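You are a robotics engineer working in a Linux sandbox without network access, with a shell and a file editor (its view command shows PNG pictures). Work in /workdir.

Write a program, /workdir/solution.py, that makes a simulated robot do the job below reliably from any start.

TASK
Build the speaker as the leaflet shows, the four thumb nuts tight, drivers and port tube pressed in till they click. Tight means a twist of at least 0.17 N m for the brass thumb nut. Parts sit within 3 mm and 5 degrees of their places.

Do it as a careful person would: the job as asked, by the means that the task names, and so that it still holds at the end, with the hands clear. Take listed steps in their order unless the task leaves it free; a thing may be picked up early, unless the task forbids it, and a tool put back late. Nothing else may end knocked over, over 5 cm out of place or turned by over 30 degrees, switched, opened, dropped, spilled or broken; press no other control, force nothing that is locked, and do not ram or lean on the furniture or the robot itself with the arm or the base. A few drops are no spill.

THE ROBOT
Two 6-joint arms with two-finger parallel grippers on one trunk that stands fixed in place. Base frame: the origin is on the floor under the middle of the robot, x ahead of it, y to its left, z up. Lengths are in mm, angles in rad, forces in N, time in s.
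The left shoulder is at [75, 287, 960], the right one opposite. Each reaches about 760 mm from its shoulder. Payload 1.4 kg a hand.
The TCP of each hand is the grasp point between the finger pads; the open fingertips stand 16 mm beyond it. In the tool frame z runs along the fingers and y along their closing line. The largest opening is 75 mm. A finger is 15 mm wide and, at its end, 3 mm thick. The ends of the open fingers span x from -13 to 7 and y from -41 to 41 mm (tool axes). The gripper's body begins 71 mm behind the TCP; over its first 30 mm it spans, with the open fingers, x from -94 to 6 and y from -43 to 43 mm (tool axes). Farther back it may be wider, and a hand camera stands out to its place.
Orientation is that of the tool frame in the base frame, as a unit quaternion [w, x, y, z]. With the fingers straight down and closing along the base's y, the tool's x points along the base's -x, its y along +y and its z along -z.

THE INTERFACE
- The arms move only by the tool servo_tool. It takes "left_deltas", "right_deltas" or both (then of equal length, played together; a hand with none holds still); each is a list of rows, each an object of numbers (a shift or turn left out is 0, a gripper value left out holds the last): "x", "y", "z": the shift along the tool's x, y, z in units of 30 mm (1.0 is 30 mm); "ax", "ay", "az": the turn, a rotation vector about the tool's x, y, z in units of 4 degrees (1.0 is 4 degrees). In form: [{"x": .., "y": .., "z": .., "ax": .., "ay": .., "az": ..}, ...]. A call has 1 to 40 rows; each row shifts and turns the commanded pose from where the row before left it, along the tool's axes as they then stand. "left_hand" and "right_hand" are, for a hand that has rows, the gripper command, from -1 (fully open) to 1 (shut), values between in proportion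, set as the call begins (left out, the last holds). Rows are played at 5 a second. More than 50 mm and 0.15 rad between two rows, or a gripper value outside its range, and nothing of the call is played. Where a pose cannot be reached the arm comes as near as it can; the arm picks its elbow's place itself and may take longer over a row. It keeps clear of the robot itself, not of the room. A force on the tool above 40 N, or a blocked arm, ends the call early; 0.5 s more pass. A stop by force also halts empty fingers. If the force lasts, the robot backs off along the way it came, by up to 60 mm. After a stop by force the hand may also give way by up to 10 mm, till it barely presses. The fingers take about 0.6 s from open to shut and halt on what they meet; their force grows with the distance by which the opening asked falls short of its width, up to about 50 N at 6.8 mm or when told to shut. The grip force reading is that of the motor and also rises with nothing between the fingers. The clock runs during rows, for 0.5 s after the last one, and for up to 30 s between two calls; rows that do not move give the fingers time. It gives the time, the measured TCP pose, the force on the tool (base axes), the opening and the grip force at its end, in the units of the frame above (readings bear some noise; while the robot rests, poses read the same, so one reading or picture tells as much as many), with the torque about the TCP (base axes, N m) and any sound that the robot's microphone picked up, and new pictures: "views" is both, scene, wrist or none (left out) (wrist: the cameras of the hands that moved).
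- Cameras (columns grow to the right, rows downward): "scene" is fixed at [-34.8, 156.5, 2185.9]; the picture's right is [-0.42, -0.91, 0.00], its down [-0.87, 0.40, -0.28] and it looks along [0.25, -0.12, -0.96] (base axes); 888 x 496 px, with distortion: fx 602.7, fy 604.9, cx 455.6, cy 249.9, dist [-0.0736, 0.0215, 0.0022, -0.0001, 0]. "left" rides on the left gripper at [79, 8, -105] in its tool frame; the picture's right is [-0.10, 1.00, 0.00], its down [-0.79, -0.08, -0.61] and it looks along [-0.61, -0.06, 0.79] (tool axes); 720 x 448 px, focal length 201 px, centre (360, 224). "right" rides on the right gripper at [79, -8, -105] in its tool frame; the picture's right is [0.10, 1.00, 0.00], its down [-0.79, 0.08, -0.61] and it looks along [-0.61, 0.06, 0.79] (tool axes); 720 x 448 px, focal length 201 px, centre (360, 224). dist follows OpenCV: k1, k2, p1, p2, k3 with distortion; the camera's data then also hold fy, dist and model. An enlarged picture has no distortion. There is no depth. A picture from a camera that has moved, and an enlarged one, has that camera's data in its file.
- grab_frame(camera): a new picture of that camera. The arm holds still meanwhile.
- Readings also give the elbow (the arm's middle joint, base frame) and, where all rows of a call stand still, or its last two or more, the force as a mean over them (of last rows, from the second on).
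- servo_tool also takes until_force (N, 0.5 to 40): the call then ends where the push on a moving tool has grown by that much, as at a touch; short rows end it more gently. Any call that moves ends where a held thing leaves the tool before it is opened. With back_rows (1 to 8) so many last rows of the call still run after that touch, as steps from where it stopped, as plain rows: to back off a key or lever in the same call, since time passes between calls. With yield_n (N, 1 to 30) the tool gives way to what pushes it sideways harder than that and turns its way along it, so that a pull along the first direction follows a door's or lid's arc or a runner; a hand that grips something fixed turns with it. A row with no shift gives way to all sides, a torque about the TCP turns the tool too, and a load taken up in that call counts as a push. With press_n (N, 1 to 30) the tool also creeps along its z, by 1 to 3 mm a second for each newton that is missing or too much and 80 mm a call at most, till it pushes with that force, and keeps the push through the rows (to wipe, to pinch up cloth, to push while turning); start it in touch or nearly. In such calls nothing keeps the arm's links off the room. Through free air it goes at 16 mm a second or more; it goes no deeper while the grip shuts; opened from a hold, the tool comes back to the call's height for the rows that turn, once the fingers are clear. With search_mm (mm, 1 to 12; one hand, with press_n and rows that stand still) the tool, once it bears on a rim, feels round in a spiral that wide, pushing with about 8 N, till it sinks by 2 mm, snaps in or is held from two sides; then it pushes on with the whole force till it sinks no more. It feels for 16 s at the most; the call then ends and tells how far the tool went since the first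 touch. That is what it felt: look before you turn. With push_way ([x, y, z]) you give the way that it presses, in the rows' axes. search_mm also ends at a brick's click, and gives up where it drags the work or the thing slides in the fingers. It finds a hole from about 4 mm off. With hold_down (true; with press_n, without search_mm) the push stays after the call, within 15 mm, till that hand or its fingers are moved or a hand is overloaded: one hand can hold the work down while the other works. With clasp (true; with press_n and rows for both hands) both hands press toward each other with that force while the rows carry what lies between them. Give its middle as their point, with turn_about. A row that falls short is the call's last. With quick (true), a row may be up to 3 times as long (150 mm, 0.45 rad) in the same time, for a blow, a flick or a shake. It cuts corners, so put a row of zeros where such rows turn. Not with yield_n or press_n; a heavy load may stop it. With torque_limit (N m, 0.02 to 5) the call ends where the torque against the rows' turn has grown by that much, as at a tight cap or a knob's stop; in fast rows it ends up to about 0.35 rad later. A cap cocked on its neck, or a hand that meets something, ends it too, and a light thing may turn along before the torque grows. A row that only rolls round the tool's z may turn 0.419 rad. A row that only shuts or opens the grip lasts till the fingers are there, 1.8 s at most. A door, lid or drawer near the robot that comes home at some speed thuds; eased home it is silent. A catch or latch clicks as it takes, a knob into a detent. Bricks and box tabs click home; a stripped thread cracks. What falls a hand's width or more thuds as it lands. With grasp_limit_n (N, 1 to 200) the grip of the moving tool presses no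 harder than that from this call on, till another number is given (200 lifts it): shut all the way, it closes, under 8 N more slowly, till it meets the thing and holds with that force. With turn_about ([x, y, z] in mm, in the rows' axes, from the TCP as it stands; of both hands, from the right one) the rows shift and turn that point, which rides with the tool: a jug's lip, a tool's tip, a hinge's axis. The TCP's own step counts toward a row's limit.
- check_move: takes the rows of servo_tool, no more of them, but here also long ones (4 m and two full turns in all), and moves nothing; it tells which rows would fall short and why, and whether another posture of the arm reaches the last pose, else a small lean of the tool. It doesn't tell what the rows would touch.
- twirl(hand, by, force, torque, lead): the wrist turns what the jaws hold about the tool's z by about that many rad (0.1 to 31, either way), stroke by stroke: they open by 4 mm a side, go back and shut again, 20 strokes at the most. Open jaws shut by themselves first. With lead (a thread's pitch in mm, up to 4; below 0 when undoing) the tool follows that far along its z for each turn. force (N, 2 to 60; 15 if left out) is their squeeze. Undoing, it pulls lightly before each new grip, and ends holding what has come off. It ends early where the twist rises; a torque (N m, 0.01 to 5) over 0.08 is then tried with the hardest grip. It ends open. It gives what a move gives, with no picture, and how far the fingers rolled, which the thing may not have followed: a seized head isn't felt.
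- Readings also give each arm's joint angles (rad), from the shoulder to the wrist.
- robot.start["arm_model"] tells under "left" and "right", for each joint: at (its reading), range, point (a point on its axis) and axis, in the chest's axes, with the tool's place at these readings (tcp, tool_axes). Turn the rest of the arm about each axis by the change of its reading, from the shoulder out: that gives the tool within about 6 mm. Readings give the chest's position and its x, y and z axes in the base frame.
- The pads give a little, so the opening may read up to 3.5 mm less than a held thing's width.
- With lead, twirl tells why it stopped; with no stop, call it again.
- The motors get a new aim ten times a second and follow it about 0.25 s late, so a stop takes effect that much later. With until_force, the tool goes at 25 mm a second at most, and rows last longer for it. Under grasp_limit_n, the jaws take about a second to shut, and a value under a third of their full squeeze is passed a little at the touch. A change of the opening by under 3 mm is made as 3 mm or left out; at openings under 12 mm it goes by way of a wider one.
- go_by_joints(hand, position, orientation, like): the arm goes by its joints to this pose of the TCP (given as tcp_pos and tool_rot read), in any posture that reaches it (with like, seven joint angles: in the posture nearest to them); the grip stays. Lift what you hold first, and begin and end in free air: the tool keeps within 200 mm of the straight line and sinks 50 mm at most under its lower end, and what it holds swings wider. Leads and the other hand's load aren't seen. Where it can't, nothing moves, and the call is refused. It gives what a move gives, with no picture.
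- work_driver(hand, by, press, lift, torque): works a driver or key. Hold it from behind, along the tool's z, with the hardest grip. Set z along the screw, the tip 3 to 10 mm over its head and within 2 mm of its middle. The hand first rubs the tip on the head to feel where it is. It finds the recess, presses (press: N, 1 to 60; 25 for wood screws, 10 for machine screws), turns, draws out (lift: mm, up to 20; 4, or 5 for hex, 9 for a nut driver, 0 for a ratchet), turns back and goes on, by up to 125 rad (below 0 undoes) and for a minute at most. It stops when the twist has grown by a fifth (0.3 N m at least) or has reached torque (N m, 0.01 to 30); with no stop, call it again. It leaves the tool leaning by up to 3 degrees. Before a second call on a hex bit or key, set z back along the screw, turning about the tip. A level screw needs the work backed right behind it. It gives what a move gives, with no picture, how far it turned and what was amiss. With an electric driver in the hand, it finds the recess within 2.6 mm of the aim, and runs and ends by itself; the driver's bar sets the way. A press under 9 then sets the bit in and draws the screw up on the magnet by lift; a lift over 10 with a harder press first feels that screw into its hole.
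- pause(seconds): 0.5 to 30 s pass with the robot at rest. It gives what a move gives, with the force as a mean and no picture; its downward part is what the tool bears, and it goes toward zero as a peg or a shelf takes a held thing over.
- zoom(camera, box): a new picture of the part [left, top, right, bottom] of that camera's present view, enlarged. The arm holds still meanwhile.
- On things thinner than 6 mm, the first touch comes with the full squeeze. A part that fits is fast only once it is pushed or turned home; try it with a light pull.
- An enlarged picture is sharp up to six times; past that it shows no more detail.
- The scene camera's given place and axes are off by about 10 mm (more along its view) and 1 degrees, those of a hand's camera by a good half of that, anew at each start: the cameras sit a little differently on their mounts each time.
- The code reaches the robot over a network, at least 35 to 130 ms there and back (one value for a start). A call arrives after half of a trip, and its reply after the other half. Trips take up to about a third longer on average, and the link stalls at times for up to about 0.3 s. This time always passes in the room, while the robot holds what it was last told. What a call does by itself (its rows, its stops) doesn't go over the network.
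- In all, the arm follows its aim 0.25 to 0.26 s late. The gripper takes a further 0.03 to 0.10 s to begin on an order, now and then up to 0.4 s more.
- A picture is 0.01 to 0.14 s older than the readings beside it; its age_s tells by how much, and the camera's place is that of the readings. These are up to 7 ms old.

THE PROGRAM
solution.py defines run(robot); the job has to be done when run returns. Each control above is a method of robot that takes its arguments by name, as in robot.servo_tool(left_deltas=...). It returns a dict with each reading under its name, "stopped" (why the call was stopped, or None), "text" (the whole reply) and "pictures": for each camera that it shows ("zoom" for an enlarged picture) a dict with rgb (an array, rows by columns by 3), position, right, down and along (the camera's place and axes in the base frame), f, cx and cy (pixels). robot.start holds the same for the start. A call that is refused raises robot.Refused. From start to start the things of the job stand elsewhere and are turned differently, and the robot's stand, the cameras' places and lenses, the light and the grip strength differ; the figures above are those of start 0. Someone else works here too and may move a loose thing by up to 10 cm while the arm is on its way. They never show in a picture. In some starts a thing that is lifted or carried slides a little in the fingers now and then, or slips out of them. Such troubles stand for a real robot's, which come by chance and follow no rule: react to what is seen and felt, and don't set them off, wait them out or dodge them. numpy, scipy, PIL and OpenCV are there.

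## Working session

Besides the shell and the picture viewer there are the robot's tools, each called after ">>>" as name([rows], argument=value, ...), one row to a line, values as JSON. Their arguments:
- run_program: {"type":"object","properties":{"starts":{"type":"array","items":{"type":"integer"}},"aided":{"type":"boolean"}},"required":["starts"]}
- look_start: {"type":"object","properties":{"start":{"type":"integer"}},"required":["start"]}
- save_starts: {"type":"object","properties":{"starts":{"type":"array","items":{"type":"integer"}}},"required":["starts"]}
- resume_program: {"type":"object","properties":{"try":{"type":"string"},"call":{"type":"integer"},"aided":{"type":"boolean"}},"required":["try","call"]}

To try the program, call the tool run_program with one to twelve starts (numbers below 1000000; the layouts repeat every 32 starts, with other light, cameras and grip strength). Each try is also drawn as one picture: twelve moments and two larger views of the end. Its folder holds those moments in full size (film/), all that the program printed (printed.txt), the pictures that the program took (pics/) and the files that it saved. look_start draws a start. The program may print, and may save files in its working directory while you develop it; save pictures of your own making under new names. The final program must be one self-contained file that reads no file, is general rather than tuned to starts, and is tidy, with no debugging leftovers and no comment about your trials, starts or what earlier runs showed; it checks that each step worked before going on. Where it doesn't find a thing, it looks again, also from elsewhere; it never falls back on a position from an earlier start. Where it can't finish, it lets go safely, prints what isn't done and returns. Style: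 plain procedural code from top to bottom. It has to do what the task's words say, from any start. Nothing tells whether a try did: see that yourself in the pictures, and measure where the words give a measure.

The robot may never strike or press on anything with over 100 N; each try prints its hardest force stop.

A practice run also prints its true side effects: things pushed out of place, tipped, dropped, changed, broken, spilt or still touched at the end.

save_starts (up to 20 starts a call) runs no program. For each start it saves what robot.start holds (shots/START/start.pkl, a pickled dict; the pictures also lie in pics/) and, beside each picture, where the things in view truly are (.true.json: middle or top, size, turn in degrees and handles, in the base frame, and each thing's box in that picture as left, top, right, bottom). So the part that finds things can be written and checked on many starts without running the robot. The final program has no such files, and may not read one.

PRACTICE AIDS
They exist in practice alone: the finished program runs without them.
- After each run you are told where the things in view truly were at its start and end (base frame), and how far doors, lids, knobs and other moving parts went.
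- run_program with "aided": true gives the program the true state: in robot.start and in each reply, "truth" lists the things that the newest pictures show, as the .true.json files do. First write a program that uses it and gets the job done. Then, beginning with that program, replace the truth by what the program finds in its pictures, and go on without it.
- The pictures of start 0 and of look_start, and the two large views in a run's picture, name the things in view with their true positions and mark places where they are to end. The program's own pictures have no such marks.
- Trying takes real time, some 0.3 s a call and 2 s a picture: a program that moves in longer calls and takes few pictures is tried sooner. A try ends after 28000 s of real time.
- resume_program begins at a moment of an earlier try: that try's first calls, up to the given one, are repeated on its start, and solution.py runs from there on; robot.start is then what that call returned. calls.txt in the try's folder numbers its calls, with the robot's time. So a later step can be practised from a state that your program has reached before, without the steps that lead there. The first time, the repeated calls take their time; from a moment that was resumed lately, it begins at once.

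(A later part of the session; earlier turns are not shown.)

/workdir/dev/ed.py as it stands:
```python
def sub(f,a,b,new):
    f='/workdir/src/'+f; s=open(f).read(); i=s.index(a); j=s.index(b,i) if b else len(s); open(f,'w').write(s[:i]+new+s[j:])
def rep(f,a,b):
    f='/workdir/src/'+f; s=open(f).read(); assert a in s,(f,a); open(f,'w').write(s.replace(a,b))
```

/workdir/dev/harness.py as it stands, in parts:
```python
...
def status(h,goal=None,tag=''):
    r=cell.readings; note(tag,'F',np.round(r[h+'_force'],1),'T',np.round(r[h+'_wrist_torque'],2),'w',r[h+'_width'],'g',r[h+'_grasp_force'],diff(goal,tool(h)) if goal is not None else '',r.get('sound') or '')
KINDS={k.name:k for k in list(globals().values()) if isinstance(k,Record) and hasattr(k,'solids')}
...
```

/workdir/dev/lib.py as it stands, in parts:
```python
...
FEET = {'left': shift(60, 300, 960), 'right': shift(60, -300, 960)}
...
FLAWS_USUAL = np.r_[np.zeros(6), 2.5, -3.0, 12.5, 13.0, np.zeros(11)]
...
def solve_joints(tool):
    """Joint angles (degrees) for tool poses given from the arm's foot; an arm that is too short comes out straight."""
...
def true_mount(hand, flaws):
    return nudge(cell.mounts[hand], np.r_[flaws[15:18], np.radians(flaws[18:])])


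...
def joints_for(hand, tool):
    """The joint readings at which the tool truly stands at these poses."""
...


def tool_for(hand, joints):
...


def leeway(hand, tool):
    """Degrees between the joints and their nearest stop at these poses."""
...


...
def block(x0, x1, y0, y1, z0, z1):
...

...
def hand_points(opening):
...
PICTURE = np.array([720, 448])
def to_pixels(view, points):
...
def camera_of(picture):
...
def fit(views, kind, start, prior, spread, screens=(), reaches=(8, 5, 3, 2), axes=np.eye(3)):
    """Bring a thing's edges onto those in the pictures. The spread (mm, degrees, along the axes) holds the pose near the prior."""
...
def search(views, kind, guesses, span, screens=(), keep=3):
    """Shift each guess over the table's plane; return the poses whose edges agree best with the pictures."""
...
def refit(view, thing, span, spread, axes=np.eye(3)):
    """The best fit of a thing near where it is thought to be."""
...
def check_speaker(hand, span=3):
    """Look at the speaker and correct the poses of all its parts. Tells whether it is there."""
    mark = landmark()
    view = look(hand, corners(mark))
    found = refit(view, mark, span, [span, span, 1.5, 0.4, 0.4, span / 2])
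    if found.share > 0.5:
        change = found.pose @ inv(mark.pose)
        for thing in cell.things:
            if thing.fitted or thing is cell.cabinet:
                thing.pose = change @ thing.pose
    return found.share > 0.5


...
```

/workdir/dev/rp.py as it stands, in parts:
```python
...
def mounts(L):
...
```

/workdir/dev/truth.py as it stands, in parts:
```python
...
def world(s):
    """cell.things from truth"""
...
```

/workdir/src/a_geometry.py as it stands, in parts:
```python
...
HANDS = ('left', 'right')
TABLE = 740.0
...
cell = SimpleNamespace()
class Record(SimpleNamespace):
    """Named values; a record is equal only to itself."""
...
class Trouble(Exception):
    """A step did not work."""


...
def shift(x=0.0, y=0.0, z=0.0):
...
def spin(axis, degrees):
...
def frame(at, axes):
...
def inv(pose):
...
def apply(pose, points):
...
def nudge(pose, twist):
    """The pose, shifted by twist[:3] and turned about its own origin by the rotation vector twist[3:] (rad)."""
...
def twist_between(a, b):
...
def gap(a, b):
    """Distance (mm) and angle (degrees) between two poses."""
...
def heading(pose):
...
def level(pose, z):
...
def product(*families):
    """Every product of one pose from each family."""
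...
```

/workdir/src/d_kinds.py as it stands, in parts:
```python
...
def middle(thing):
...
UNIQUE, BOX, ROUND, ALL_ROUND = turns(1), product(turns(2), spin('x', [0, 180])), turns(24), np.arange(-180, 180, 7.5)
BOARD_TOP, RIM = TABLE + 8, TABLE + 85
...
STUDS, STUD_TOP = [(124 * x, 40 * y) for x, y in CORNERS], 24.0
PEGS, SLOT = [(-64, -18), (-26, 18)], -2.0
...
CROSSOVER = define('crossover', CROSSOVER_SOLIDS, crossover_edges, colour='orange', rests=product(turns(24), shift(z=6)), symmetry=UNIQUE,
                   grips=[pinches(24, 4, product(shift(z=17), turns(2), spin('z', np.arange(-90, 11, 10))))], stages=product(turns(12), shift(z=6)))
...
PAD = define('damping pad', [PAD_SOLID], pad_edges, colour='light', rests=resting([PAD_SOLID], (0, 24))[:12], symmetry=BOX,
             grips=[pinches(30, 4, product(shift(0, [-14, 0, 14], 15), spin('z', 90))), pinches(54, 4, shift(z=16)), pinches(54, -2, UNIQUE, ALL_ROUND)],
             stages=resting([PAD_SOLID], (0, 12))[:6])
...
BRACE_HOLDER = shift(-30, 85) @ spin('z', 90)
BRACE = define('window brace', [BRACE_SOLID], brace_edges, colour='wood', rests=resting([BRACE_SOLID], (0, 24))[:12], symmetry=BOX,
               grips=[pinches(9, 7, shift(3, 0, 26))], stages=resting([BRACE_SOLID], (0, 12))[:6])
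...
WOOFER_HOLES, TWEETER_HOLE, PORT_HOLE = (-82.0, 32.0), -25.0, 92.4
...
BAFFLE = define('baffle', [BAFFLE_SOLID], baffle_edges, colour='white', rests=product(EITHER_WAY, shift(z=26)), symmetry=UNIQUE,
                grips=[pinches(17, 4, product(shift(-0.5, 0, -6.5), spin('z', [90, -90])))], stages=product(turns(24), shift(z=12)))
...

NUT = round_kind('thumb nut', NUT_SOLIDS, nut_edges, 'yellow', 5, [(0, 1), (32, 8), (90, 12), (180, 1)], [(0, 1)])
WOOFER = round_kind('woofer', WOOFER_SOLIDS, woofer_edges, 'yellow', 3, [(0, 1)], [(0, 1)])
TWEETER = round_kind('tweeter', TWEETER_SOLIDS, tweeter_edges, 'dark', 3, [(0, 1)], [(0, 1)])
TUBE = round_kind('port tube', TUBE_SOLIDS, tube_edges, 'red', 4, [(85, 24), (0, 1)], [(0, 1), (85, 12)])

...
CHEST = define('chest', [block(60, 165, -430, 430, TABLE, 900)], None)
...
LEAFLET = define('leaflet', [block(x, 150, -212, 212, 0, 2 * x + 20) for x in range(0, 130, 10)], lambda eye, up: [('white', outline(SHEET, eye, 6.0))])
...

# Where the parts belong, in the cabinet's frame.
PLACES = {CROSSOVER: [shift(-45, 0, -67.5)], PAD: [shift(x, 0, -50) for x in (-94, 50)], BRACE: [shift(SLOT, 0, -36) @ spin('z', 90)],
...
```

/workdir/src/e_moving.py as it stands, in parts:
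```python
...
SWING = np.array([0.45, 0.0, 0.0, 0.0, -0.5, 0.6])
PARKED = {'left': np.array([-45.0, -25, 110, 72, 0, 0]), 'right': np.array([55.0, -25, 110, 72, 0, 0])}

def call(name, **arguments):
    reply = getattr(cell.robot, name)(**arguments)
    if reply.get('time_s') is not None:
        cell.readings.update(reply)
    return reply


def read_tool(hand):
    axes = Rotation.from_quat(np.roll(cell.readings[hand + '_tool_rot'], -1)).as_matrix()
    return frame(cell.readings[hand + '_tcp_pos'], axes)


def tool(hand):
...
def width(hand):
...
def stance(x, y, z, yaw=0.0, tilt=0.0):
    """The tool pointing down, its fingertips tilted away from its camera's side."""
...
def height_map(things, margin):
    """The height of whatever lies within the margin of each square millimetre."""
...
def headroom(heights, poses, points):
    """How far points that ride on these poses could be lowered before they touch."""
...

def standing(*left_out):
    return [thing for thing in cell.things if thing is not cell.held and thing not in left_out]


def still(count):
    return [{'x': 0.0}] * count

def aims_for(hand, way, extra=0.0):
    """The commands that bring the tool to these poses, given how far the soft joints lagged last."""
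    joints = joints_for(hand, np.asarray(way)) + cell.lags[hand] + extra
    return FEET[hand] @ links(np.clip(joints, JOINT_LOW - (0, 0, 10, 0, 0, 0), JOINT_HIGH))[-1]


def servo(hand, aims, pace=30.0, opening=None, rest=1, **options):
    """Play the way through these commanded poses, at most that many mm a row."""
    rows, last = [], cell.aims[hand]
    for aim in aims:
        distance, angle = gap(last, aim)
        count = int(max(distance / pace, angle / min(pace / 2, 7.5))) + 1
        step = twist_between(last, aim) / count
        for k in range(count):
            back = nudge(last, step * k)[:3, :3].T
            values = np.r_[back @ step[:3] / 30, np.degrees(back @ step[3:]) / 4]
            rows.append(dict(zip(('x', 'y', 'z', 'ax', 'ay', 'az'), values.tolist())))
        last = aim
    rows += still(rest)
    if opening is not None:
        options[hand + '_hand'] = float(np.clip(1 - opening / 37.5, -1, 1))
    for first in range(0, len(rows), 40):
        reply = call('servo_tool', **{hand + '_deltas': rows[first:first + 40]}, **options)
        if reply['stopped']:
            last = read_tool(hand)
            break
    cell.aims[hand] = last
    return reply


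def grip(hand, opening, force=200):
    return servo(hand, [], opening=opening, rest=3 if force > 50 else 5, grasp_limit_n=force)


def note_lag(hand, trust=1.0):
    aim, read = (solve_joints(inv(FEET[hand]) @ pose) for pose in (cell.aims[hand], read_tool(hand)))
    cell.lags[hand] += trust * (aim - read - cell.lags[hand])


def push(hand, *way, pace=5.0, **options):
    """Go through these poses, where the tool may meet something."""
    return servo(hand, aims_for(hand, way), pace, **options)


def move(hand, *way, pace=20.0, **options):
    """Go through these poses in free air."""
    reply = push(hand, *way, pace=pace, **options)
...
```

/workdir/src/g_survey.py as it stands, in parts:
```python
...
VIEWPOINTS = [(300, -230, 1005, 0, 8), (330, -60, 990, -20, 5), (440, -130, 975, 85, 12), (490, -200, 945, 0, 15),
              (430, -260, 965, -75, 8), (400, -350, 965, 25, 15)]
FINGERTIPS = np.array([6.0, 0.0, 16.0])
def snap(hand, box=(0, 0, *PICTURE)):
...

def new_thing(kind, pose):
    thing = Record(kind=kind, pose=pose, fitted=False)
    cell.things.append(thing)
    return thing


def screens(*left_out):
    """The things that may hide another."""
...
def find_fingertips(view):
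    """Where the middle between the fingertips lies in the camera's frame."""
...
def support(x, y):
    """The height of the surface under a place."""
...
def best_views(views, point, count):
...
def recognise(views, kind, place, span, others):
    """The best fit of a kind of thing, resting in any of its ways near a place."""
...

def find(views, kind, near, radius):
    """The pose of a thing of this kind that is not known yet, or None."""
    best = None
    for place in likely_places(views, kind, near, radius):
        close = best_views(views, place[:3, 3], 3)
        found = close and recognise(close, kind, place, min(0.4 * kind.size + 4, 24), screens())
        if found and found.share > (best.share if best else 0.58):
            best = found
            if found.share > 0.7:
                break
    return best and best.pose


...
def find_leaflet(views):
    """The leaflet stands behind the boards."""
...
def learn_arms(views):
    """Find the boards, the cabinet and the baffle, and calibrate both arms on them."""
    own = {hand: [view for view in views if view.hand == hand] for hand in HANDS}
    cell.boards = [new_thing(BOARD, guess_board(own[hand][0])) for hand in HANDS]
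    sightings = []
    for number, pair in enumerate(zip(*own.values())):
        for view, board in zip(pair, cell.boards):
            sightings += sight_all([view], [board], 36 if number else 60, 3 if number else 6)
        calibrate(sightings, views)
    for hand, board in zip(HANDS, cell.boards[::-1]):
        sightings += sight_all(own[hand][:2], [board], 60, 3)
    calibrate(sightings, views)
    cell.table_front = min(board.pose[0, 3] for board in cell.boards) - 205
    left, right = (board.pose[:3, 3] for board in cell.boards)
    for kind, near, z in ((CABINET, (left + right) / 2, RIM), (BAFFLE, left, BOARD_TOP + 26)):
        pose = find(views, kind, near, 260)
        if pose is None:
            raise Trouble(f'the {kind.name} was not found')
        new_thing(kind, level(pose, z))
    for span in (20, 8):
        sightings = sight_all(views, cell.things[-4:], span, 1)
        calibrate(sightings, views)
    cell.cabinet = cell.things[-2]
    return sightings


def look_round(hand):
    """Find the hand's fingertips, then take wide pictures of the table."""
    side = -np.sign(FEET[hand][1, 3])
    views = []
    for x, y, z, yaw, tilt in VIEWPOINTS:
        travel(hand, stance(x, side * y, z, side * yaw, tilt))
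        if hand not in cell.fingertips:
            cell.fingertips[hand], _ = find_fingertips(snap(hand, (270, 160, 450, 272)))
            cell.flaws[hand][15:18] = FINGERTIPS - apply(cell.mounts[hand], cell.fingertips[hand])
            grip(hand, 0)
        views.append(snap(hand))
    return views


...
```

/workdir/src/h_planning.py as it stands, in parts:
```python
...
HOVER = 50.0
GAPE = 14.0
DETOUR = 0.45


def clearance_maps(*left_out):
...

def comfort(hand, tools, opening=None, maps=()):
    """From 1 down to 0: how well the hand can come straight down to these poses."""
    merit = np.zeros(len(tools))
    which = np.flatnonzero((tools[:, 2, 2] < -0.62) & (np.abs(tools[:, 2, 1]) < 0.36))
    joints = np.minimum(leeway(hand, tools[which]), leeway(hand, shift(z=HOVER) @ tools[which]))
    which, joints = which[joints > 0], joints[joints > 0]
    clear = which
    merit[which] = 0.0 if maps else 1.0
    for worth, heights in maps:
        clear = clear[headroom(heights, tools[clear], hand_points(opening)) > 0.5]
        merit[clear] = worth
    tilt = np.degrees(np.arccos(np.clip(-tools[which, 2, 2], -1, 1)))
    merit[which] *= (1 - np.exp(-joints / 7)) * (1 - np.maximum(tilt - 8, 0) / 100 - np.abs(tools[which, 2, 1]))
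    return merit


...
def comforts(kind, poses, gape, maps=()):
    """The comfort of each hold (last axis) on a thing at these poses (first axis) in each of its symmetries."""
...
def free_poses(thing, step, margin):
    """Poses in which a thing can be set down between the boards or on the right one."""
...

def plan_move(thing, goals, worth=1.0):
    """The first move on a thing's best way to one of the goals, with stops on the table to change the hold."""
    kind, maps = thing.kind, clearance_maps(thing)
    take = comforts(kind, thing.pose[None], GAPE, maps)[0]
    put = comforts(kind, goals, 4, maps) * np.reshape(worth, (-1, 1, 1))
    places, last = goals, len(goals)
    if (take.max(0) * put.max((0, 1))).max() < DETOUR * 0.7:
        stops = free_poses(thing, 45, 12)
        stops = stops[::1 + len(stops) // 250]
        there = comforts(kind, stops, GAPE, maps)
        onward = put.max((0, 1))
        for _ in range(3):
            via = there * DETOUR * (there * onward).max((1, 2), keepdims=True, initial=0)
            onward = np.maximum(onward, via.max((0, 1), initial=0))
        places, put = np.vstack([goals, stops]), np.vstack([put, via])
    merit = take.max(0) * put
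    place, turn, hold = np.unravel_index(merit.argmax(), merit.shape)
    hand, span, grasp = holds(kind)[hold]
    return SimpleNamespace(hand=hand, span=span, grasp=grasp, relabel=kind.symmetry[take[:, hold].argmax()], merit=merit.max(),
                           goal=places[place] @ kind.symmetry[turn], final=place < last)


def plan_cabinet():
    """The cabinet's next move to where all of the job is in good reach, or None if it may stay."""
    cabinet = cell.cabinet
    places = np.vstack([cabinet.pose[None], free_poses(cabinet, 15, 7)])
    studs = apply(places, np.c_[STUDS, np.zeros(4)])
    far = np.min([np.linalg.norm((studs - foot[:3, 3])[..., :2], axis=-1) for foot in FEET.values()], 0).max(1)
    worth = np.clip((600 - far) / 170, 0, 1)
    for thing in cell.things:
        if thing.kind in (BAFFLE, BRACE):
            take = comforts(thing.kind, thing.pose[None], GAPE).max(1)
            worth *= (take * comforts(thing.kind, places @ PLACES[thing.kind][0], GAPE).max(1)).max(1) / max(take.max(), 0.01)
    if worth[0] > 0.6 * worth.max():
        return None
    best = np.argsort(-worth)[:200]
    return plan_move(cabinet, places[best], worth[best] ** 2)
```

```bash
cd /workdir/dev && python3 - <<'E'
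from ed import *
# ---------------- moving
sub('e_moving.py','def call(','def read_tool','''def call(name, **arguments):
    try:
        reply = getattr(cell.robot, name)(**arguments)
    except cell.robot.Refused as refusal:
        raise Trouble(f'{name} was refused: {refusal}') from None
    if reply.get('time_s') is not None:
        cell.readings.update(reply)
    cell.sounds += str(reply.get('heard') or '')
    return reply


''')
sub('e_moving.py','def standing','def aims_for','''def standing(*left_out):
    return [thing for thing in cell.things if thing is not cell.held and thing not in left_out]


''')
sub('e_moving.py','def servo',None,'''def servo(hand, aims, pace=30.0, opening=None, rest=1, **options):
    """Play the way through these commanded poses, at most that many mm a row. Tells whether the torque limit ended it."""
    rows, last = [], cell.aims[hand]
    for aim in aims:
        distance, angle = gap(last, aim)
        count = int(max(distance / pace, angle / min(pace / 2, 24 if 'quick' in options else 8))) + 1
        step = twist_between(last, aim) / count
        for k in range(count):
            back = nudge(last, step * k)[:3, :3].T
            values = np.r_[back @ step[:3] / 30, np.degrees(back @ step[3:]) / 4]
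            rows.append(dict(zip(('x', 'y', 'z', 'ax', 'ay', 'az'), values.tolist())))
        last = aim
    rows += [{'x': 0.0}] * rest
    if opening is not None:
        options[hand + '_hand'] = float(np.clip(1 - opening / 37.5, -1, 1))
    for first in range(0, len(rows), 40):
        stopped = call('servo_tool', **{hand + '_deltas': rows[first:first + 40]}, **options)['stopped']
        if stopped:
            cell.aims[hand] = read_tool(hand)
            if 'torque_limit' in options:
                return True
            raise Trouble(stopped)
    cell.aims[hand] = last
    return False


def grip(hand, opening, force=200):
    servo(hand, [], opening=opening, rest=2 if force > 50 else 5, grasp_limit_n=force)


def note_lag(hand, trust=1.0):
    aim, read = (solve_joints(inv(FEET[hand]) @ pose) for pose in (cell.aims[hand], read_tool(hand)))
    cell.lags[hand] += trust * (aim - read - cell.lags[hand])


def push(hand, *way, pace=5.0, **options):
    return servo(hand, aims_for(hand, way), pace, **options)


def come_down(hand, goal, drop, way=(), pace=12.0, **options):
    """Come to a pose from above and from one side, so that each joint's play is taken up the same way every time."""
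    down = shift(z=[drop, drop - 1, 7, 4.5, 2.5, 1, 0]) @ goal
    aims = aims_for(hand, [*way, down[0], *down])
    aims[-8] = aims_for(hand, down[0], SWING)
    servo(hand, aims, pace, **options)


def settle(hand, goal, way=(), pace=15.0, trust=0.6, **options):
    """Come to a pose in free air, and learn the joints' lag there."""
    come_down(hand, goal, 11, way, pace, **options)
    note_lag(hand, trust)


def park(hand):
    travel(hand, tool_for(hand, PARKED[hand]))


def travel(hand, goal, opening=None):
    """Go to a pose by way of the joints, over everything that stands in between."""
    if cell.active != hand:
        park(cell.active)
    cell.active = hand
    start, end = joints_for(hand, tool(hand)), joints_for(hand, goal)
    way = tool_for(hand, np.linspace(start, end, int(np.abs((end - start) / (1, 1, 1, 1.5, 1.5, 1.7)).max() / 4.2) + 2))
    points = hand_points(max(width(hand), opening or 0))
    if cell.held:
        points = np.vstack([points, apply(cell.in_hand, cell.held.kind.points)])
    needed = way[:, 2, 3] + np.maximum(18 - headroom(height_map(standing(), 14), way, points), 0)
    apart = np.abs(np.subtract.outer(*[np.arange(len(way))] * 2))
    way[:, 2, 3] = (needed - 25 * np.maximum(apart - 1, 0)).max(1)
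    way = way if way[-1, 2, 3] > goal[2, 3] + 11 else way[:-1]
    settle(hand, goal, way, 32.0 if cell.held else 45.0, 1.0, opening=opening)


''')
# ---------------- kinds
rep('d_kinds.py',"[(0, 1), (32, 8), (90, 12), (180, 1)], [(0, 1)])","[(0, 1), (32, 8), (90, 12), (180, 1)], [(0, 1), (20, 8), (90, 8)])")
rep('d_kinds.py',"[(85, 24), (0, 1)], [(0, 1), (85, 12)])","[(85, 24), (0, 1), (180, 1)], [(0, 1), (85, 12)])")
sub('d_kinds.py',"# Where the parts belong",None,'''
def step(kind, places, engages, within, rests=0.0, gape=10.0, force=200, slack=4.0):
    """A step of the leaflet. The places are in the cabinet's frame. On its way down the part engages between two heights
    over its place, lined up within so many mm; it is let go at the height where it rests, the jaws parting by the gape."""
    return Record(kind=kind, places=places, engages=engages, within=within, rests=rests, gape=gape, force=force, slack=slack)


STEPS = {step.kind: step for step in [
    step(CROSSOVER, [shift(-45, 0, -67.5)], (13, 13), 0.8, gape=8),
    step(PAD, [shift(x, 0, -50) for x in (-94, 50)], (10, 10), 1.0, rests=4, gape=4, force=8, slack=2.5),
    step(BRACE, [shift(SLOT, 0, -36) @ spin('z', 90)], (70, 66), 0.7),
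    step(BAFFLE, [shift(z=12)], (24, 24), 1.0, gape=8),
    step(NUT, [shift(x, y, 32.5) for x, y in STUDS], (6.5, 6.5), 0.9),
    step(WOOFER, [shift(x, 0, 21) for x in WOOFER_HOLES], (32, 8), 1.3, rests=3, gape=8),
    step(TWEETER, [shift(TWEETER_HOLE, 0, 21)], (18, 16), 1.0, rests=3, gape=8),
    step(TUBE, [shift(PORT_HOLE, 0, 21)], (45, 42), 1.2, rests=3, gape=8)]}


''')
# ---------------- survey
sub('g_survey.py','def look_round',None,'''def look_round(hand, aside=0.0):
    """Take wide pictures of the table from all of a hand's viewpoints, shifted that far toward the middle."""
    side = -np.sign(FEET[hand][1, 3])
    views = []
    for x, y, z, yaw, tilt in VIEWPOINTS:
        travel(hand, stance(x - aside / 2, side * (y + aside), z, side * yaw, tilt), 0 if hand in cell.fingertips else None)
        if hand not in cell.fingertips:
            cell.fingertips[hand], _ = find_fingertips(snap(hand, (270, 160, 450, 272)))
            cell.flaws[hand][15:18] = FINGERTIPS - apply(cell.mounts[hand], cell.fingertips[hand])
            grip(hand, 0)
        views.append(snap(hand))
    return views


def parts(kind):
    return [thing for thing in cell.things if thing.kind is kind]


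def loose(kind):
    return [thing for thing in parts(kind) if thing.place is None]


def missing():
    return [kind for kind, step in STEPS.items() for _ in range(len(step.places) - len(parts(kind)))]


def forget(thing):
    cell.things.remove(thing)
    cell.last_seen[thing.kind] = middle(thing)


def landmark():
    """The part of the speaker that shows best where it stands."""
    return next((thing for thing in parts(BAFFLE) if thing.place is not None), cell.cabinet)


def put_speaker(pose):
    """Note the pose of the speaker's landmark, and so of all its parts."""
    origin = pose @ inv(landmark().place)
    for thing in cell.things:
        if thing.place is not None:
            thing.pose = origin @ thing.place


def views_of(views, thing):
    top = apply(thing.pose, thing.kind.points)[:, 2].max()
    return best_views(views, np.r_[middle(thing)[:2], top + 2], 3)


def find_speaker(views):
    """Look for the speaker where it stood, then all round there. Tells whether it was found."""
    mark = landmark()
    close = views_of(views, mark)
    others = [thing for thing in screens() if thing.place is None]
    for turns, span in (([0], 12), (np.arange(-90, 91, 6), 110)):
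        guesses = search(close, mark.kind, mark.pose @ spin('z', turns), span, others, 6) if close else []
        for guess in guesses:
            found = fit(close, mark.kind, guess, guess, [15, 15, 2, 0.5, 0.5, 8], others, (14, 8, 5, 3, 2))
            if found.share > 0.55:
                put_speaker(found.pose)
                return True
    return False


def take_stock(views):
    """Forget the loose parts that are not where they were, and look for all that are missing."""
    for thing in [thing for kind in STEPS for thing in loose(kind)]:
        close = [view for view in views_of(views, thing) if np.linalg.norm(view.pose[:3, 3] - middle(thing)) < 400]
        if close and refit(close, thing, 6, [5, 5, 3, 3, 3, 5]).share < 0.4:
            forget(thing)
    for kind in missing():
        pose = find(views, kind, cell.last_seen[kind], 340)
        if pose is not None:
            new_thing(kind, pose)


def look_again(enough, near):
    """Look from more and more places, beginning with the hand that is nearer to a point, until enough is known."""
    hands = sorted(HANDS, key=lambda hand: np.linalg.norm(FEET[hand][:3, 3] - near))
    views = [snap(cell.active)]
    for hand, aside in [(None, 0)] + [(hand, aside) for aside in (30, -25) for hand in hands]:
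        views += look_round(hand, aside) if hand else []
        cell.speaker_known = find_speaker(views) or cell.speaker_known
        take_stock(views)
        if cell.speaker_known and enough():
            return True
    return False


def start_up(robot):
    cell.robot, cell.readings, cell.sounds = robot, dict(robot.start), ''
    cell.lenses = {hand: robot.start['pictures'][hand] for hand in HANDS}
    cell.mounts = {hand: inv(read_tool(hand)) @ camera_of(cell.lenses[hand]) for hand in HANDS}
    cell.flaws = {hand: FLAWS_USUAL.copy() for hand in HANDS}
    cell.aims = {hand: read_tool(hand) for hand in HANDS}
    cell.lags = {hand: np.zeros(6) for hand in HANDS}
    cell.things, cell.fingertips, cell.held, cell.active = [], {}, None, 'right'
    new_thing(CHEST, np.eye(4))


def find_everything(views):
    learn_arms(views)
    new_thing(LEAFLET, find_leaflet(views).pose)
    left, right = (board.pose[:3, 3] for board in cell.boards)
    cell.last_seen = {kind: right if kind.symmetry is ROUND else left for kind in STEPS}
    holder = cell.boards[0].pose @ BRACE_HOLDER
    found = recognise(best_views(views, holder[:3, 3], 3), BRACE, holder, 15, screens())
    if found.share > 0.55:
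        new_thing(BRACE, found.pose)
    take_stock(views)


def survey():
    find_everything(look_round('left') + look_round('right'))
    if missing():
        look_again(lambda: not missing(), cell.last_seen[missing()[0]])


''')
rep('g_survey.py',"Record(kind=kind, pose=pose, fitted=False)","Record(kind=kind, pose=pose, place=None, done=False)")
rep('g_survey.py','''def new_thing(kind, pose):
''','''def new_thing(kind, pose):
    """A thing gets a place, which is its pose in the cabinet's frame, once it is part of the speaker."""
''')
rep('g_survey.py',"    cell.cabinet = cell.things[-2]\n    return sightings\n","    cell.cabinet, cell.speaker_known = cell.things[-2], True\n    cell.cabinet.place = np.eye(4)\n")
rep('g_survey.py',"def find(views",'''def refit(views, thing, span, spread, axes=np.eye(3)):
    """The best fit of a thing near where it is thought to be."""
    others = screens(thing)
    turn = [0] if thing.kind.symmetry is ROUND or span < 4 else [-spread[5] / 2, 0, spread[5] / 2]
    guesses = [thing.pose, *search(views, thing.kind, thing.pose @ spin('z', turn), span, others, 1)]
    fits = [fit(views, thing.kind, guess, thing.pose, spread, others, axes=axes) for guess in guesses]
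    return max(fits, key=lambda found: found.count)


def find(views''')
# ---------------- planning
rep('h_planning.py','def plan_move(thing, goals, worth=1.0):','def plan_move(thing, goals, gape, worth=1.0):')
rep('h_planning.py','put = comforts(kind, goals, 4, maps)','put = comforts(kind, goals, gape, maps)')
rep('h_planning.py',"    worth = np.clip((600 - far) / 170, 0, 1)\n","    worth = np.clip((500 - far) / 75, 0.02, 1) * np.clip((studs[..., 0].min(1) - 225) / 50, 0.02, 1)\n")
rep('h_planning.py',"plan_move(cabinet, places[best], worth[best] ** 2)","plan_move(cabinet, places[best], GAPE, (worth[best] / worth.max()) ** 2)")
open('/workdir/src/h_planning.py','a').write('''def plan_stop(hand):
    """The best pose in which to set the held thing down as it is held now."""
    thing = cell.held
    stops = product(np.vstack([cell.taken_from[None], free_poses(thing, 45, 12)]), thing.kind.symmetry)
    merit = comfort(hand, stops @ inv(cell.in_hand), width(hand) + 10, clearance_maps())
    merit *= np.exp(-np.linalg.norm(stops[:, :2, 3] - cell.taken_from[:2, 3], axis=1) / 300)
    return stops[merit.argmax()]


def plan_arc(nut):
    """The hand that can turn a nut farthest in one stroke, and its upright holds on the nut along that stroke."""
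    grasps = product(spin('z', np.arange(0, -720, -7.5)), spin('y', 180), shift(z=-7))
    tools = nut.pose @ grasps
    clear = headroom(height_map(standing(nut), 3), tools, hand_points(NUT_OPENING)) > 3
    arcs = []
    for hand in HANDS:
        room = np.minimum(leeway(hand, tools), leeway(hand, shift(z=25) @ tools))
        runs, count = ndimage.label(clear & (room > 4))
        arcs += [(np.minimum(room, 15)[runs == run].sum(), hand, grasps[runs == run]) for run in range(1, count + 1)]
    if not any(len(arc) > 3 for _, _, arc in arcs):
        raise Trouble('a thumb nut is out of reach')
    return max(arcs, key=lambda arc: arc[0])[1:]


''')
rep('h_planning.py',"DETOUR = 0.45\n","DETOUR = 0.45\nNUT_OPENING = 38.0\n")
E
cat > /workdir/src/i_handling.py <<'E'
# ---------------------------------------------------------------- looking closely, taking and setting down

def look(hand, thing, margin=8.0):
    """An enlarged picture of a thing and what lies round it."""
    lens = cell.lenses[hand]
    mount = true_mount(hand, cell.flaws[hand])
    if cell.held:
        cell.held.pose = tool(hand) @ cell.in_hand
    points = apply(thing.pose, np.vstack(thing.kind.solids))
    wide = SimpleNamespace(pose=tool(hand) @ mount, f=lens['f'], centre=np.array([lens['cx'], lens['cy']]))
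    pixels = np.clip(to_pixels(wide, np.vstack([points + offset for offset in block(*[-margin, margin] * 2, 0, 0)])), 0, PICTURE)
    size = PICTURE * np.clip((np.ptp(pixels, axis=0) / PICTURE).max(), 1 / 6, 1)
    corner = np.clip((pixels.min(0) + pixels.max(0) - size) / 2, 0, PICTURE - size)
    view = snap(hand, (*corner, *(corner + size)))
    view.tool = view.pose @ inv(mount)
    if cell.held:
        cell.held.pose = view.tool @ cell.in_hand
    return view


def check_speaker(hand, span=3):
    """Look at the speaker and correct the poses of all its parts."""
    mark = landmark()
    found = refit([look(hand, mark)], mark, span, [span, span, 1.5, 0.4, 0.4, span / 2])
    if found.share < 0.5:
        cell.speaker_known = False
        raise Trouble('the speaker is not where it was')
    put_speaker(found.pose)


def check(hand, thing):
    """Look at a loose part and correct its pose."""
    view = look(hand, thing, 14)
    found = refit([view], thing, 12, [8, 8, 3, 6, 6, 8])
    if found.share < 0.5:
        forget(thing)
        raise Trouble(f'the {thing.kind.name} is not where it was')
    upright = level(found.pose, support(*found.pose[:2, 3]) + thing.kind.rests[0][2, 3])
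    if np.all(np.less(gap(found.pose, upright), 5)):
        found = fit([view], thing.kind, found.pose, upright, [8, 8, 1, 0.4, 0.4, 6], screens(thing), (8, 5, 3, 2))
    thing.pose = found.pose


def holding(hand):
    return -5 < width(hand) - cell.span < 7 and cell.readings[hand + '_grasp_force'] > 2


def check_hold(hand):
    """Look at the held part and correct its pose in the hand."""
    if not holding(hand):
        raise Trouble(f'the {cell.held.kind.name} is not in the hand')
    view = look(hand, cell.held, 12)
    for span, spread in ((3, [2, 0.5, 2, 1.5, 3, 1.5]), (9, [8, 0.8, 8, 2, 15, 2])):
        found = refit([view], cell.held, span, spread, view.tool[:3, :3])
        if found.share > 0.5:
            cell.held.pose, cell.in_hand = found.pose, inv(view.tool) @ found.pose
            return
    raise Trouble(f'the {cell.held.kind.name} is not held as planned')


def take(thing, plan, force=200):
    hand = plan.hand
    grasp = plan.relabel @ plan.grasp
    planned = thing.pose @ grasp
    travel(hand, shift(z=HOVER) @ planned, opening=plan.span + GAPE)
    if thing is cell.cabinet:
        check_speaker(hand, 12)
    else:
        check(hand, thing)
    goal = thing.pose @ grasp
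    if np.any(np.greater(gap(goal, planned), (15, 15))):
        raise Trouble(f'the {thing.kind.name} has moved')
    come_down(hand, goal, HOVER - 8, pace=9)
    if gap(tool(hand), goal)[0] > 6:
        raise Trouble(f'something is in the way at the {thing.kind.name}')
    grip(hand, 0, force)
    thing.pose = thing.pose @ plan.relabel
    cell.held, cell.span, cell.taken_from, cell.in_hand = thing, plan.span, thing.pose, inv(tool(hand)) @ thing.pose
    cell.in_hand[1, 3] = inv(plan.grasp)[1, 3]
    if not holding(hand):
        raise Trouble(f'the {thing.kind.name} was missed')
    push(hand, shift(z=HOVER) @ goal, pace=12)
    note_lag(hand)


def let_go(hand, gape, rise=HOVER):
    """Take the strain off the arm, part the jaws and go up."""
    here = tool(hand)
    cell.lags[hand] *= 0
    push(hand, here)
    thing, cell.held = cell.held, None
    thing.pose = here @ cell.in_hand
    grip(hand, min(cell.span + gape, 75))
    push(hand, shift(z=8) @ here, shift(z=rise) @ here, pace=12)


def set_down(hand, pose):
    """Put the held thing on the table or a board."""
    thing = cell.held
    travel(hand, shift(z=25) @ pose @ inv(cell.in_hand))
    if thing is not cell.cabinet:
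        check_hold(hand)
    push(hand, shift(z=6) @ pose @ inv(cell.in_hand))
    cell.lags[hand] *= 0
    push(hand, shift(z=-3) @ pose @ inv(cell.in_hand), pace=3)
    let_go(hand, 10)
    if thing is cell.cabinet:
        put_speaker(pose)
        check_speaker(hand, 15)
    else:
        found = recognise([look(hand, thing, 25)], thing.kind, level(shift(*middle(thing)) @ spin('z', heading(pose)), TABLE), 14, screens(thing))
        thing.pose = found.pose if found.share > 0.5 else thing.pose


def get_clear():
    """After trouble: put down what is still held, free the fingers and go up."""
    hand = cell.active
    if cell.held and holding(hand):
        push(hand, shift(z=HOVER + 25) @ tool(hand), pace=10)
        return set_down(hand, plan_stop(hand))
    if cell.held is cell.cabinet:
        put_speaker(level(tool(hand) @ cell.in_hand, RIM))
        cell.speaker_known = False
    elif cell.held:
        cell.held.pose = tool(hand) @ cell.in_hand
        forget(cell.held)
    cell.held = None
    cell.lags[hand] *= 0
    if cell.readings[hand + '_grasp_force'] > 2:
        grip(hand, min(width(hand) + 10, 75))
    push(hand, shift(z=max(900 - tool(hand)[2, 3], 10)) @ tool(hand), pace=12)


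E
cat > /workdir/src/j_building.py <<'E'
# ---------------------------------------------------------------- the steps of the leaflet

PECKS = [(0, 0), (0, 0), (0, 0), (0, 1), (0, -1), (1, 0), (-1, 0), (1, 1), (-1, -1), (1, -1), (-1, 1)]
THREAD_LENGTH, PITCH = 5.5, 1.0
SNUG, TIGHT = 0.22, 0.32
PRESS_OPENINGS = {WOOFER: 50, TWEETER: 34, TUBE: 29}


def over(place, height):
    """The tool's pose that holds the part that high over its place in the cabinet."""
    return cell.cabinet.pose @ shift(z=height) @ place @ inv(cell.in_hand)


def off_place(hand, place):
    """How far the held part is from its place: sideways at its worst point, and in height."""
    points = np.vstack(cell.held.kind.solids)
    off = apply(inv(cell.cabinet.pose) @ tool(hand) @ cell.in_hand, points) - apply(place, points)
    return np.linalg.norm(off[:, :2], axis=1).max(), off[:, 2].mean()


def line_up(hand, place, height, within):
    for more in np.arange(5) * 0.15:
        settle(hand, over(place, height))
        check_speaker(hand)
        if off_place(hand, place)[0] < within + more:
            break


def enter(hand, step, place):
    """Line the held part up over its place and lower it gently, until it sinks past where it engages."""
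    top, bottom = step.engages
    for aside in PECKS:
        check_hold(hand)
        if not comfort(hand, over(place, step.rests)[None], cell.span, clearance_maps()[:1], -5)[0]:
            raise Trouble(f'the {step.kind.name} has slid in the hand')
        aim = shift(*aside) @ place
        line_up(hand, aim, top + 4, step.within)
        push(hand, over(aim, bottom - 6), pace=2.5)
        if off_place(hand, place)[1] < bottom - 2.5:
            return
        push(hand, over(aim, top + 8))
    raise Trouble(f'the {step.kind.name} does not go in')


def confirm(hand, thing, place, slack):
    """See that a part that was let go sits at its place."""
    thing.pose = cell.cabinet.pose @ place
    if thing.kind is not BAFFLE:
        check_speaker(hand)
        thing.pose = cell.cabinet.pose @ place
    found = refit([look(hand, thing)], thing, 6, [4, 4, 2.5, 4, 4, 4])
    if found.share < 0.4:
        forget(thing)
        raise Trouble(f'the {thing.kind.name} is not seen at its place')
    if np.any(np.greater(gap(found.pose, thing.pose), (slack, 7))):
        thing.pose = found.pose
        raise Trouble(f'the {thing.kind.name} is off its place')
    thing.place = place


def fit_in(hand, step, place):
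    """Bring the held part to its place in the speaker."""
    thing = cell.held
    clear = max(step.engages[0], -apply(place, thing.kind.points)[:, 2].min()) + 20
    travel(hand, over(place, clear))
    check_speaker(hand, 8)
    enter(hand, step, place)
    for extra in (0, 4, 8):
        push(hand, over(place, (step.rests or -3) - extra), pace=6)
        if off_place(hand, place)[1] < step.rests + 2.5:
            break
    else:
        raise Trouble(f'the {thing.kind.name} is stuck above its place')
    let_go(hand, step.gape, 55 - min(place[2, 3], 0) / 2)
    confirm(hand, thing, place, step.slack)


def bring(step, place):
    """Move the best placed loose part one stage on toward a place. Tells whether it is there."""
    goal = cell.cabinet.pose @ shift(z=step.rests) @ place
    plans = []
    for thing in sorted(loose(step.kind), key=lambda thing: gap(thing.pose, goal)[0]):
        plans.append((plan_move(thing, goal[None], step.gape), thing))
        if plans[-1][0].merit > 0.1:
            break
    plan, thing = max(plans, key=lambda entry: entry[0].merit)
    if plan.merit <= 0:
        raise Trouble(f'no way was found to bring a {step.kind.name} to its place')
    place = place @ inv(goal) @ plan.goal
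    take(thing, plan, step.force)
    if plan.final:
        fit_in(plan.hand, step, place)
    else:
        set_down(plan.hand, plan.goal)
    return plan.final


def bring_cabinet():
    """Move the cabinet one stage on toward where the whole job is in reach. Tells whether it is there."""
    plan = plan_cabinet()
    if plan is None or plan.merit <= 0:
        return True
    take(cell.cabinet, plan)
    set_down(plan.hand, plan.goal)
    return False


def tighten(nut):
    """Run a nut down stroke by stroke until it bites, then turn it on in small steps. Tells whether it is tight."""
    hand, arc = plan_arc(nut)
    travel(hand, shift(z=25) @ nut.pose @ arc[0], opening=NUT_OPENING)
    check_speaker(hand, 8)
    seat = cell.cabinet.pose @ shift(z=nut.seat - nut.place[2, 3]) @ nut.place
    found = refit([look(hand, nut)], nut, 4, [3, 3, 0.7, 1, 1, 1])
    if found.share < 0.4:
        forget(nut)
        raise Trouble('a thumb nut is gone from its stud')
    settle(hand, nut.pose @ arc[0])
    for _ in range(int(8.5 * 48 / len(arc))):
        tools = nut.pose @ arc[::2]
        bites = push(hand, tools[0], *tools, pace=32, opening=0, rest=0, quick=True, torque_limit=SNUG)
        reached = gap(tools, tool(hand))[1].argmin()
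        nut.place = shift(z=-min(reached / 24 * PITCH, (nut.pose - seat)[2, 3])) @ nut.place
        nut.pose = cell.cabinet.pose @ nut.place
        push(hand, tools[reached], *tools[reached::-1], pace=32, opening=NUT_OPENING, rest=0, quick=True)
        if bites:
            break
    grip(hand, 0)
    for grasp in arc[1:7]:
        push(hand, nut.pose @ grasp, pace=10, rest=2)
        nut.done = cell.readings[hand + '_wrist_torque'][2] > TIGHT
        if nut.done:
            break
    grip(hand, NUT_OPENING)
    push(hand, shift(z=30) @ tool(hand), pace=12)
    found = refit([look(hand, nut)], nut, 4, [3, 3, 3, 1, 1, 1])
    nut.done &= (found.pose - seat)[2, 3] < 2.5
    return nut.done


def press_home(thing):
    """Press on a part's flange with both fingertips, harder and harder until it clicks. Tells whether it did."""
    opening = PRESS_OPENINGS[thing.kind]
    holds = product(ROUND, spin('y', 180 - np.array([0, 10, 20, 30])), shift(z=-16))
    tools = thing.pose @ holds
    ease = {hand: comfort(hand, shift(z=4) @ tools, opening, clearance_maps(thing)) / (1 + gap(tools, tool(hand))[1] / 300) for hand in HANDS}
    hand = max(HANDS, key=lambda hand: ease[hand].max() * (1 + (hand == cell.active)))
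    hold = holds[ease[hand].argmax()]
    travel(hand, shift(z=22) @ thing.pose @ hold, opening)
    check_speaker(hand, 5)
    settle(hand, shift(z=7) @ thing.pose @ hold)
    cell.sounds = ''
    for depth in range(20, 90, 8):
        push(hand, shift(z=-depth) @ thing.pose @ hold, pace=5)
        thing.done = 'snap' in cell.sounds
        if thing.done or cell.readings[hand + '_force'][2] > 29:
            break
    push(hand, thing.pose @ hold, shift(z=35) @ thing.pose @ hold, pace=12)
    return thing.done


def part_at(step, place):
    return next((thing for thing in parts(step.kind) if thing.place is not None and np.abs(thing.place - place)[:2, 3].max() < 1), None)


def fill(step, place):
    """One attempt at getting a part to a place. Tells whether it is there."""
    if not loose(step.kind) and not look_again(lambda: loose(step.kind), cell.last_seen[step.kind]):
        raise Defeat(f'a {step.kind.name} was not found')
    return bring(step, place)


def finish(step, place):
    """One attempt at making the part at a place fast. Tells whether it is."""
    thing = part_at(step, place)
    if thing is None:
        fill(step, place)
        return False
    return tighten(thing) if step.kind is NUT else press_home(thing)


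def persist(attempt, *arguments):
    """Repeat an attempt until it works; after trouble, get clear and look round first."""
    upset = False
    for _ in range(12):
        try:
            if upset:
                get_clear()
                look_again(lambda: True, middle(cell.cabinet))
                upset = False
            if attempt(*arguments):
                return
        except Trouble as trouble:
            print(f'{trouble}; trying again')
            upset = True
    raise Defeat('it did not work in 12 attempts')


def build():
    persist(bring_cabinet)
    for step in STEPS.values():
        for place in step.places:
            persist(fill, step, place)
            if step.kind in PRESS_OPENINGS:
                persist(finish, step, place)
        if step.kind is NUT:
            for place in sorted(step.places, key=lambda place: (cell.cabinet.pose @ place)[1, 3]):
                persist(finish, step, place)


def not_done():
    """The leaflet's steps that are still open."""
    return [step.kind.name for step in STEPS.values() for place in step.places
            if not (thing := part_at(step, place)) or step.kind.symmetry is ROUND and not thing.done]


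def run(robot):
    start_up(robot)
    try:
        survey()
        build()
    except (Trouble, Defeat) as reason:
        print(f'Giving up: {reason}')
    for _ in range(3):
        try:
            get_clear()
            park(cell.active)
            break
        except Trouble as trouble:
            print(trouble)
    print('Not done: ' + ', '.join(not_done()) if not_done() else 'The speaker is built.')
E
cd /workdir/dev && python3 - <<'E'
from ed import *
rep('a_geometry.py','''    """A step did not work."""
''','''    """An attempt did not work; another one may."""


class Defeat(Exception):
    """The job cannot be finished."""
''')
rep('h_planning.py',"def comfort(hand, tools, opening=None, maps=()):","def comfort(hand, tools, opening=None, maps=(), least=0.5):")
rep('h_planning.py',"hand_points(opening)) > 0.5]","hand_points(opening)) > least]")
rep('j_building.py',"    seat = cell.cabinet.pose @ shift(z=nut.seat - nut.place[2, 3]) @ nut.place\n","    seat = cell.cabinet.pose @ shift(z=NUT_SEAT - nut.place[2, 3]) @ nut.place\n")
rep('j_building.py',"THREAD_LENGTH, PITCH = 5.5, 1.0","NUT_SEAT, PITCH = 27.0, 1.0")
E
cat > plansim.py <<'E'
from rp import *
from truth import *
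import time,sys
cell.flaws={h:FLAWS_USUAL.copy() for h in HANDS}
def tl(p): return np.degrees(np.arccos(np.clip(-p[2,2],-1,1)))
for s in map(int,sys.argv[1:]):
    world(s); t0=time.time(); out='%2d '%s; cab=cell.cabinet; cab.place=np.eye(4)
    new_thing(LEAFLET,shift(np.mean([b.pose[0,3] for b in cell.boards])+205,0,740))
    for k in range(4):
        p=plan_cabinet()
        if p is None: break
        out+='[%s%d %.2f>(%d %d %d)]'%(p.hand[0],tl(cab.pose@p.grasp),p.merit,*p.goal[:2,3],heading(p.goal))
        if p.merit<=0: break
        cab.pose=p.goal
    for kind,st in STEPS.items():
        out+=' '+kind.name.split()[-1][:2].upper()
        for pl in st.places:
            goal=cab.pose@shift(z=st.rests)@pl
            for k in range(5):
                plans=[]
                for t in sorted(loose(kind),key=lambda t:gap(t.pose,goal)[0]):
                    plans.append((plan_move(t,goal[None],st.gape),t))
                    if plans[-1][0].merit>0.1: break
                p,t=max(plans,key=lambda e:e[0].merit); t.pose=p.goal
                if kind is NUT and not p.final and p.goal[2,2]>0.8: t.pose=level(p.goal,support(*p.goal[:2,3])+15)
                out+=('%s%d'%(p.hand[0],tl(p.goal@p.grasp)) if p.merit>0 else '!!!!')+('(%d)'%(p.merit*10) if p.final else '>')
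                if p.final or p.merit<=0: break
            t.place=pl; t.pose=cab.pose@pl
        if kind is NUT:
            for t in parts(NUT):
                try: h,a=plan_arc(t); out+=' %s%d'%(h[0],len(a))
                except Trouble: out+=' XX'
    print(out,'%ds'%(time.time()-t0),flush=True)
E
cd .. && dev/build.sh && cd dev && (OMP_NUM_THREADS=1 python3 plansim.py $(seq 0 15) > /tmp/p1.txt 2>&1 & OMP_NUM_THREADS=1 python3 plansim.py $(seq 16 31) > /tmp/p2.txt 2>&1; wait; cat /tmp/p1.txt /tmp/p2.txt)
```

```text
Traceback (most recent call last):
  File "/workdir/dev/plansim.py", line 10, in <module>
    p=plan_cabinet()
  File "/workdir/dev/lib.py", line 1204, in plan_cabinet
    worth *= (take * comforts(thing.kind, places @ PLACES[thing.kind][0], GAPE).max(1)).max(1) / max(take.max(), 0.01)
                                                   ^^^^^^
NameError: name 'PLACES' is not defined
Traceback (most recent call last):
  File "/workdir/dev/plansim.py", line 10, in <module>
    p=plan_cabinet()
  File "/workdir/dev/lib.py", line 1204, in plan_cabinet
    worth *= (take * comforts(thing.kind, places @ PLACES[thing.kind][0], GAPE).max(1)).max(1) / max(take.max(), 0.01)
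                                                   ^^^^^^
NameError: name 'PLACES' is not defined
```

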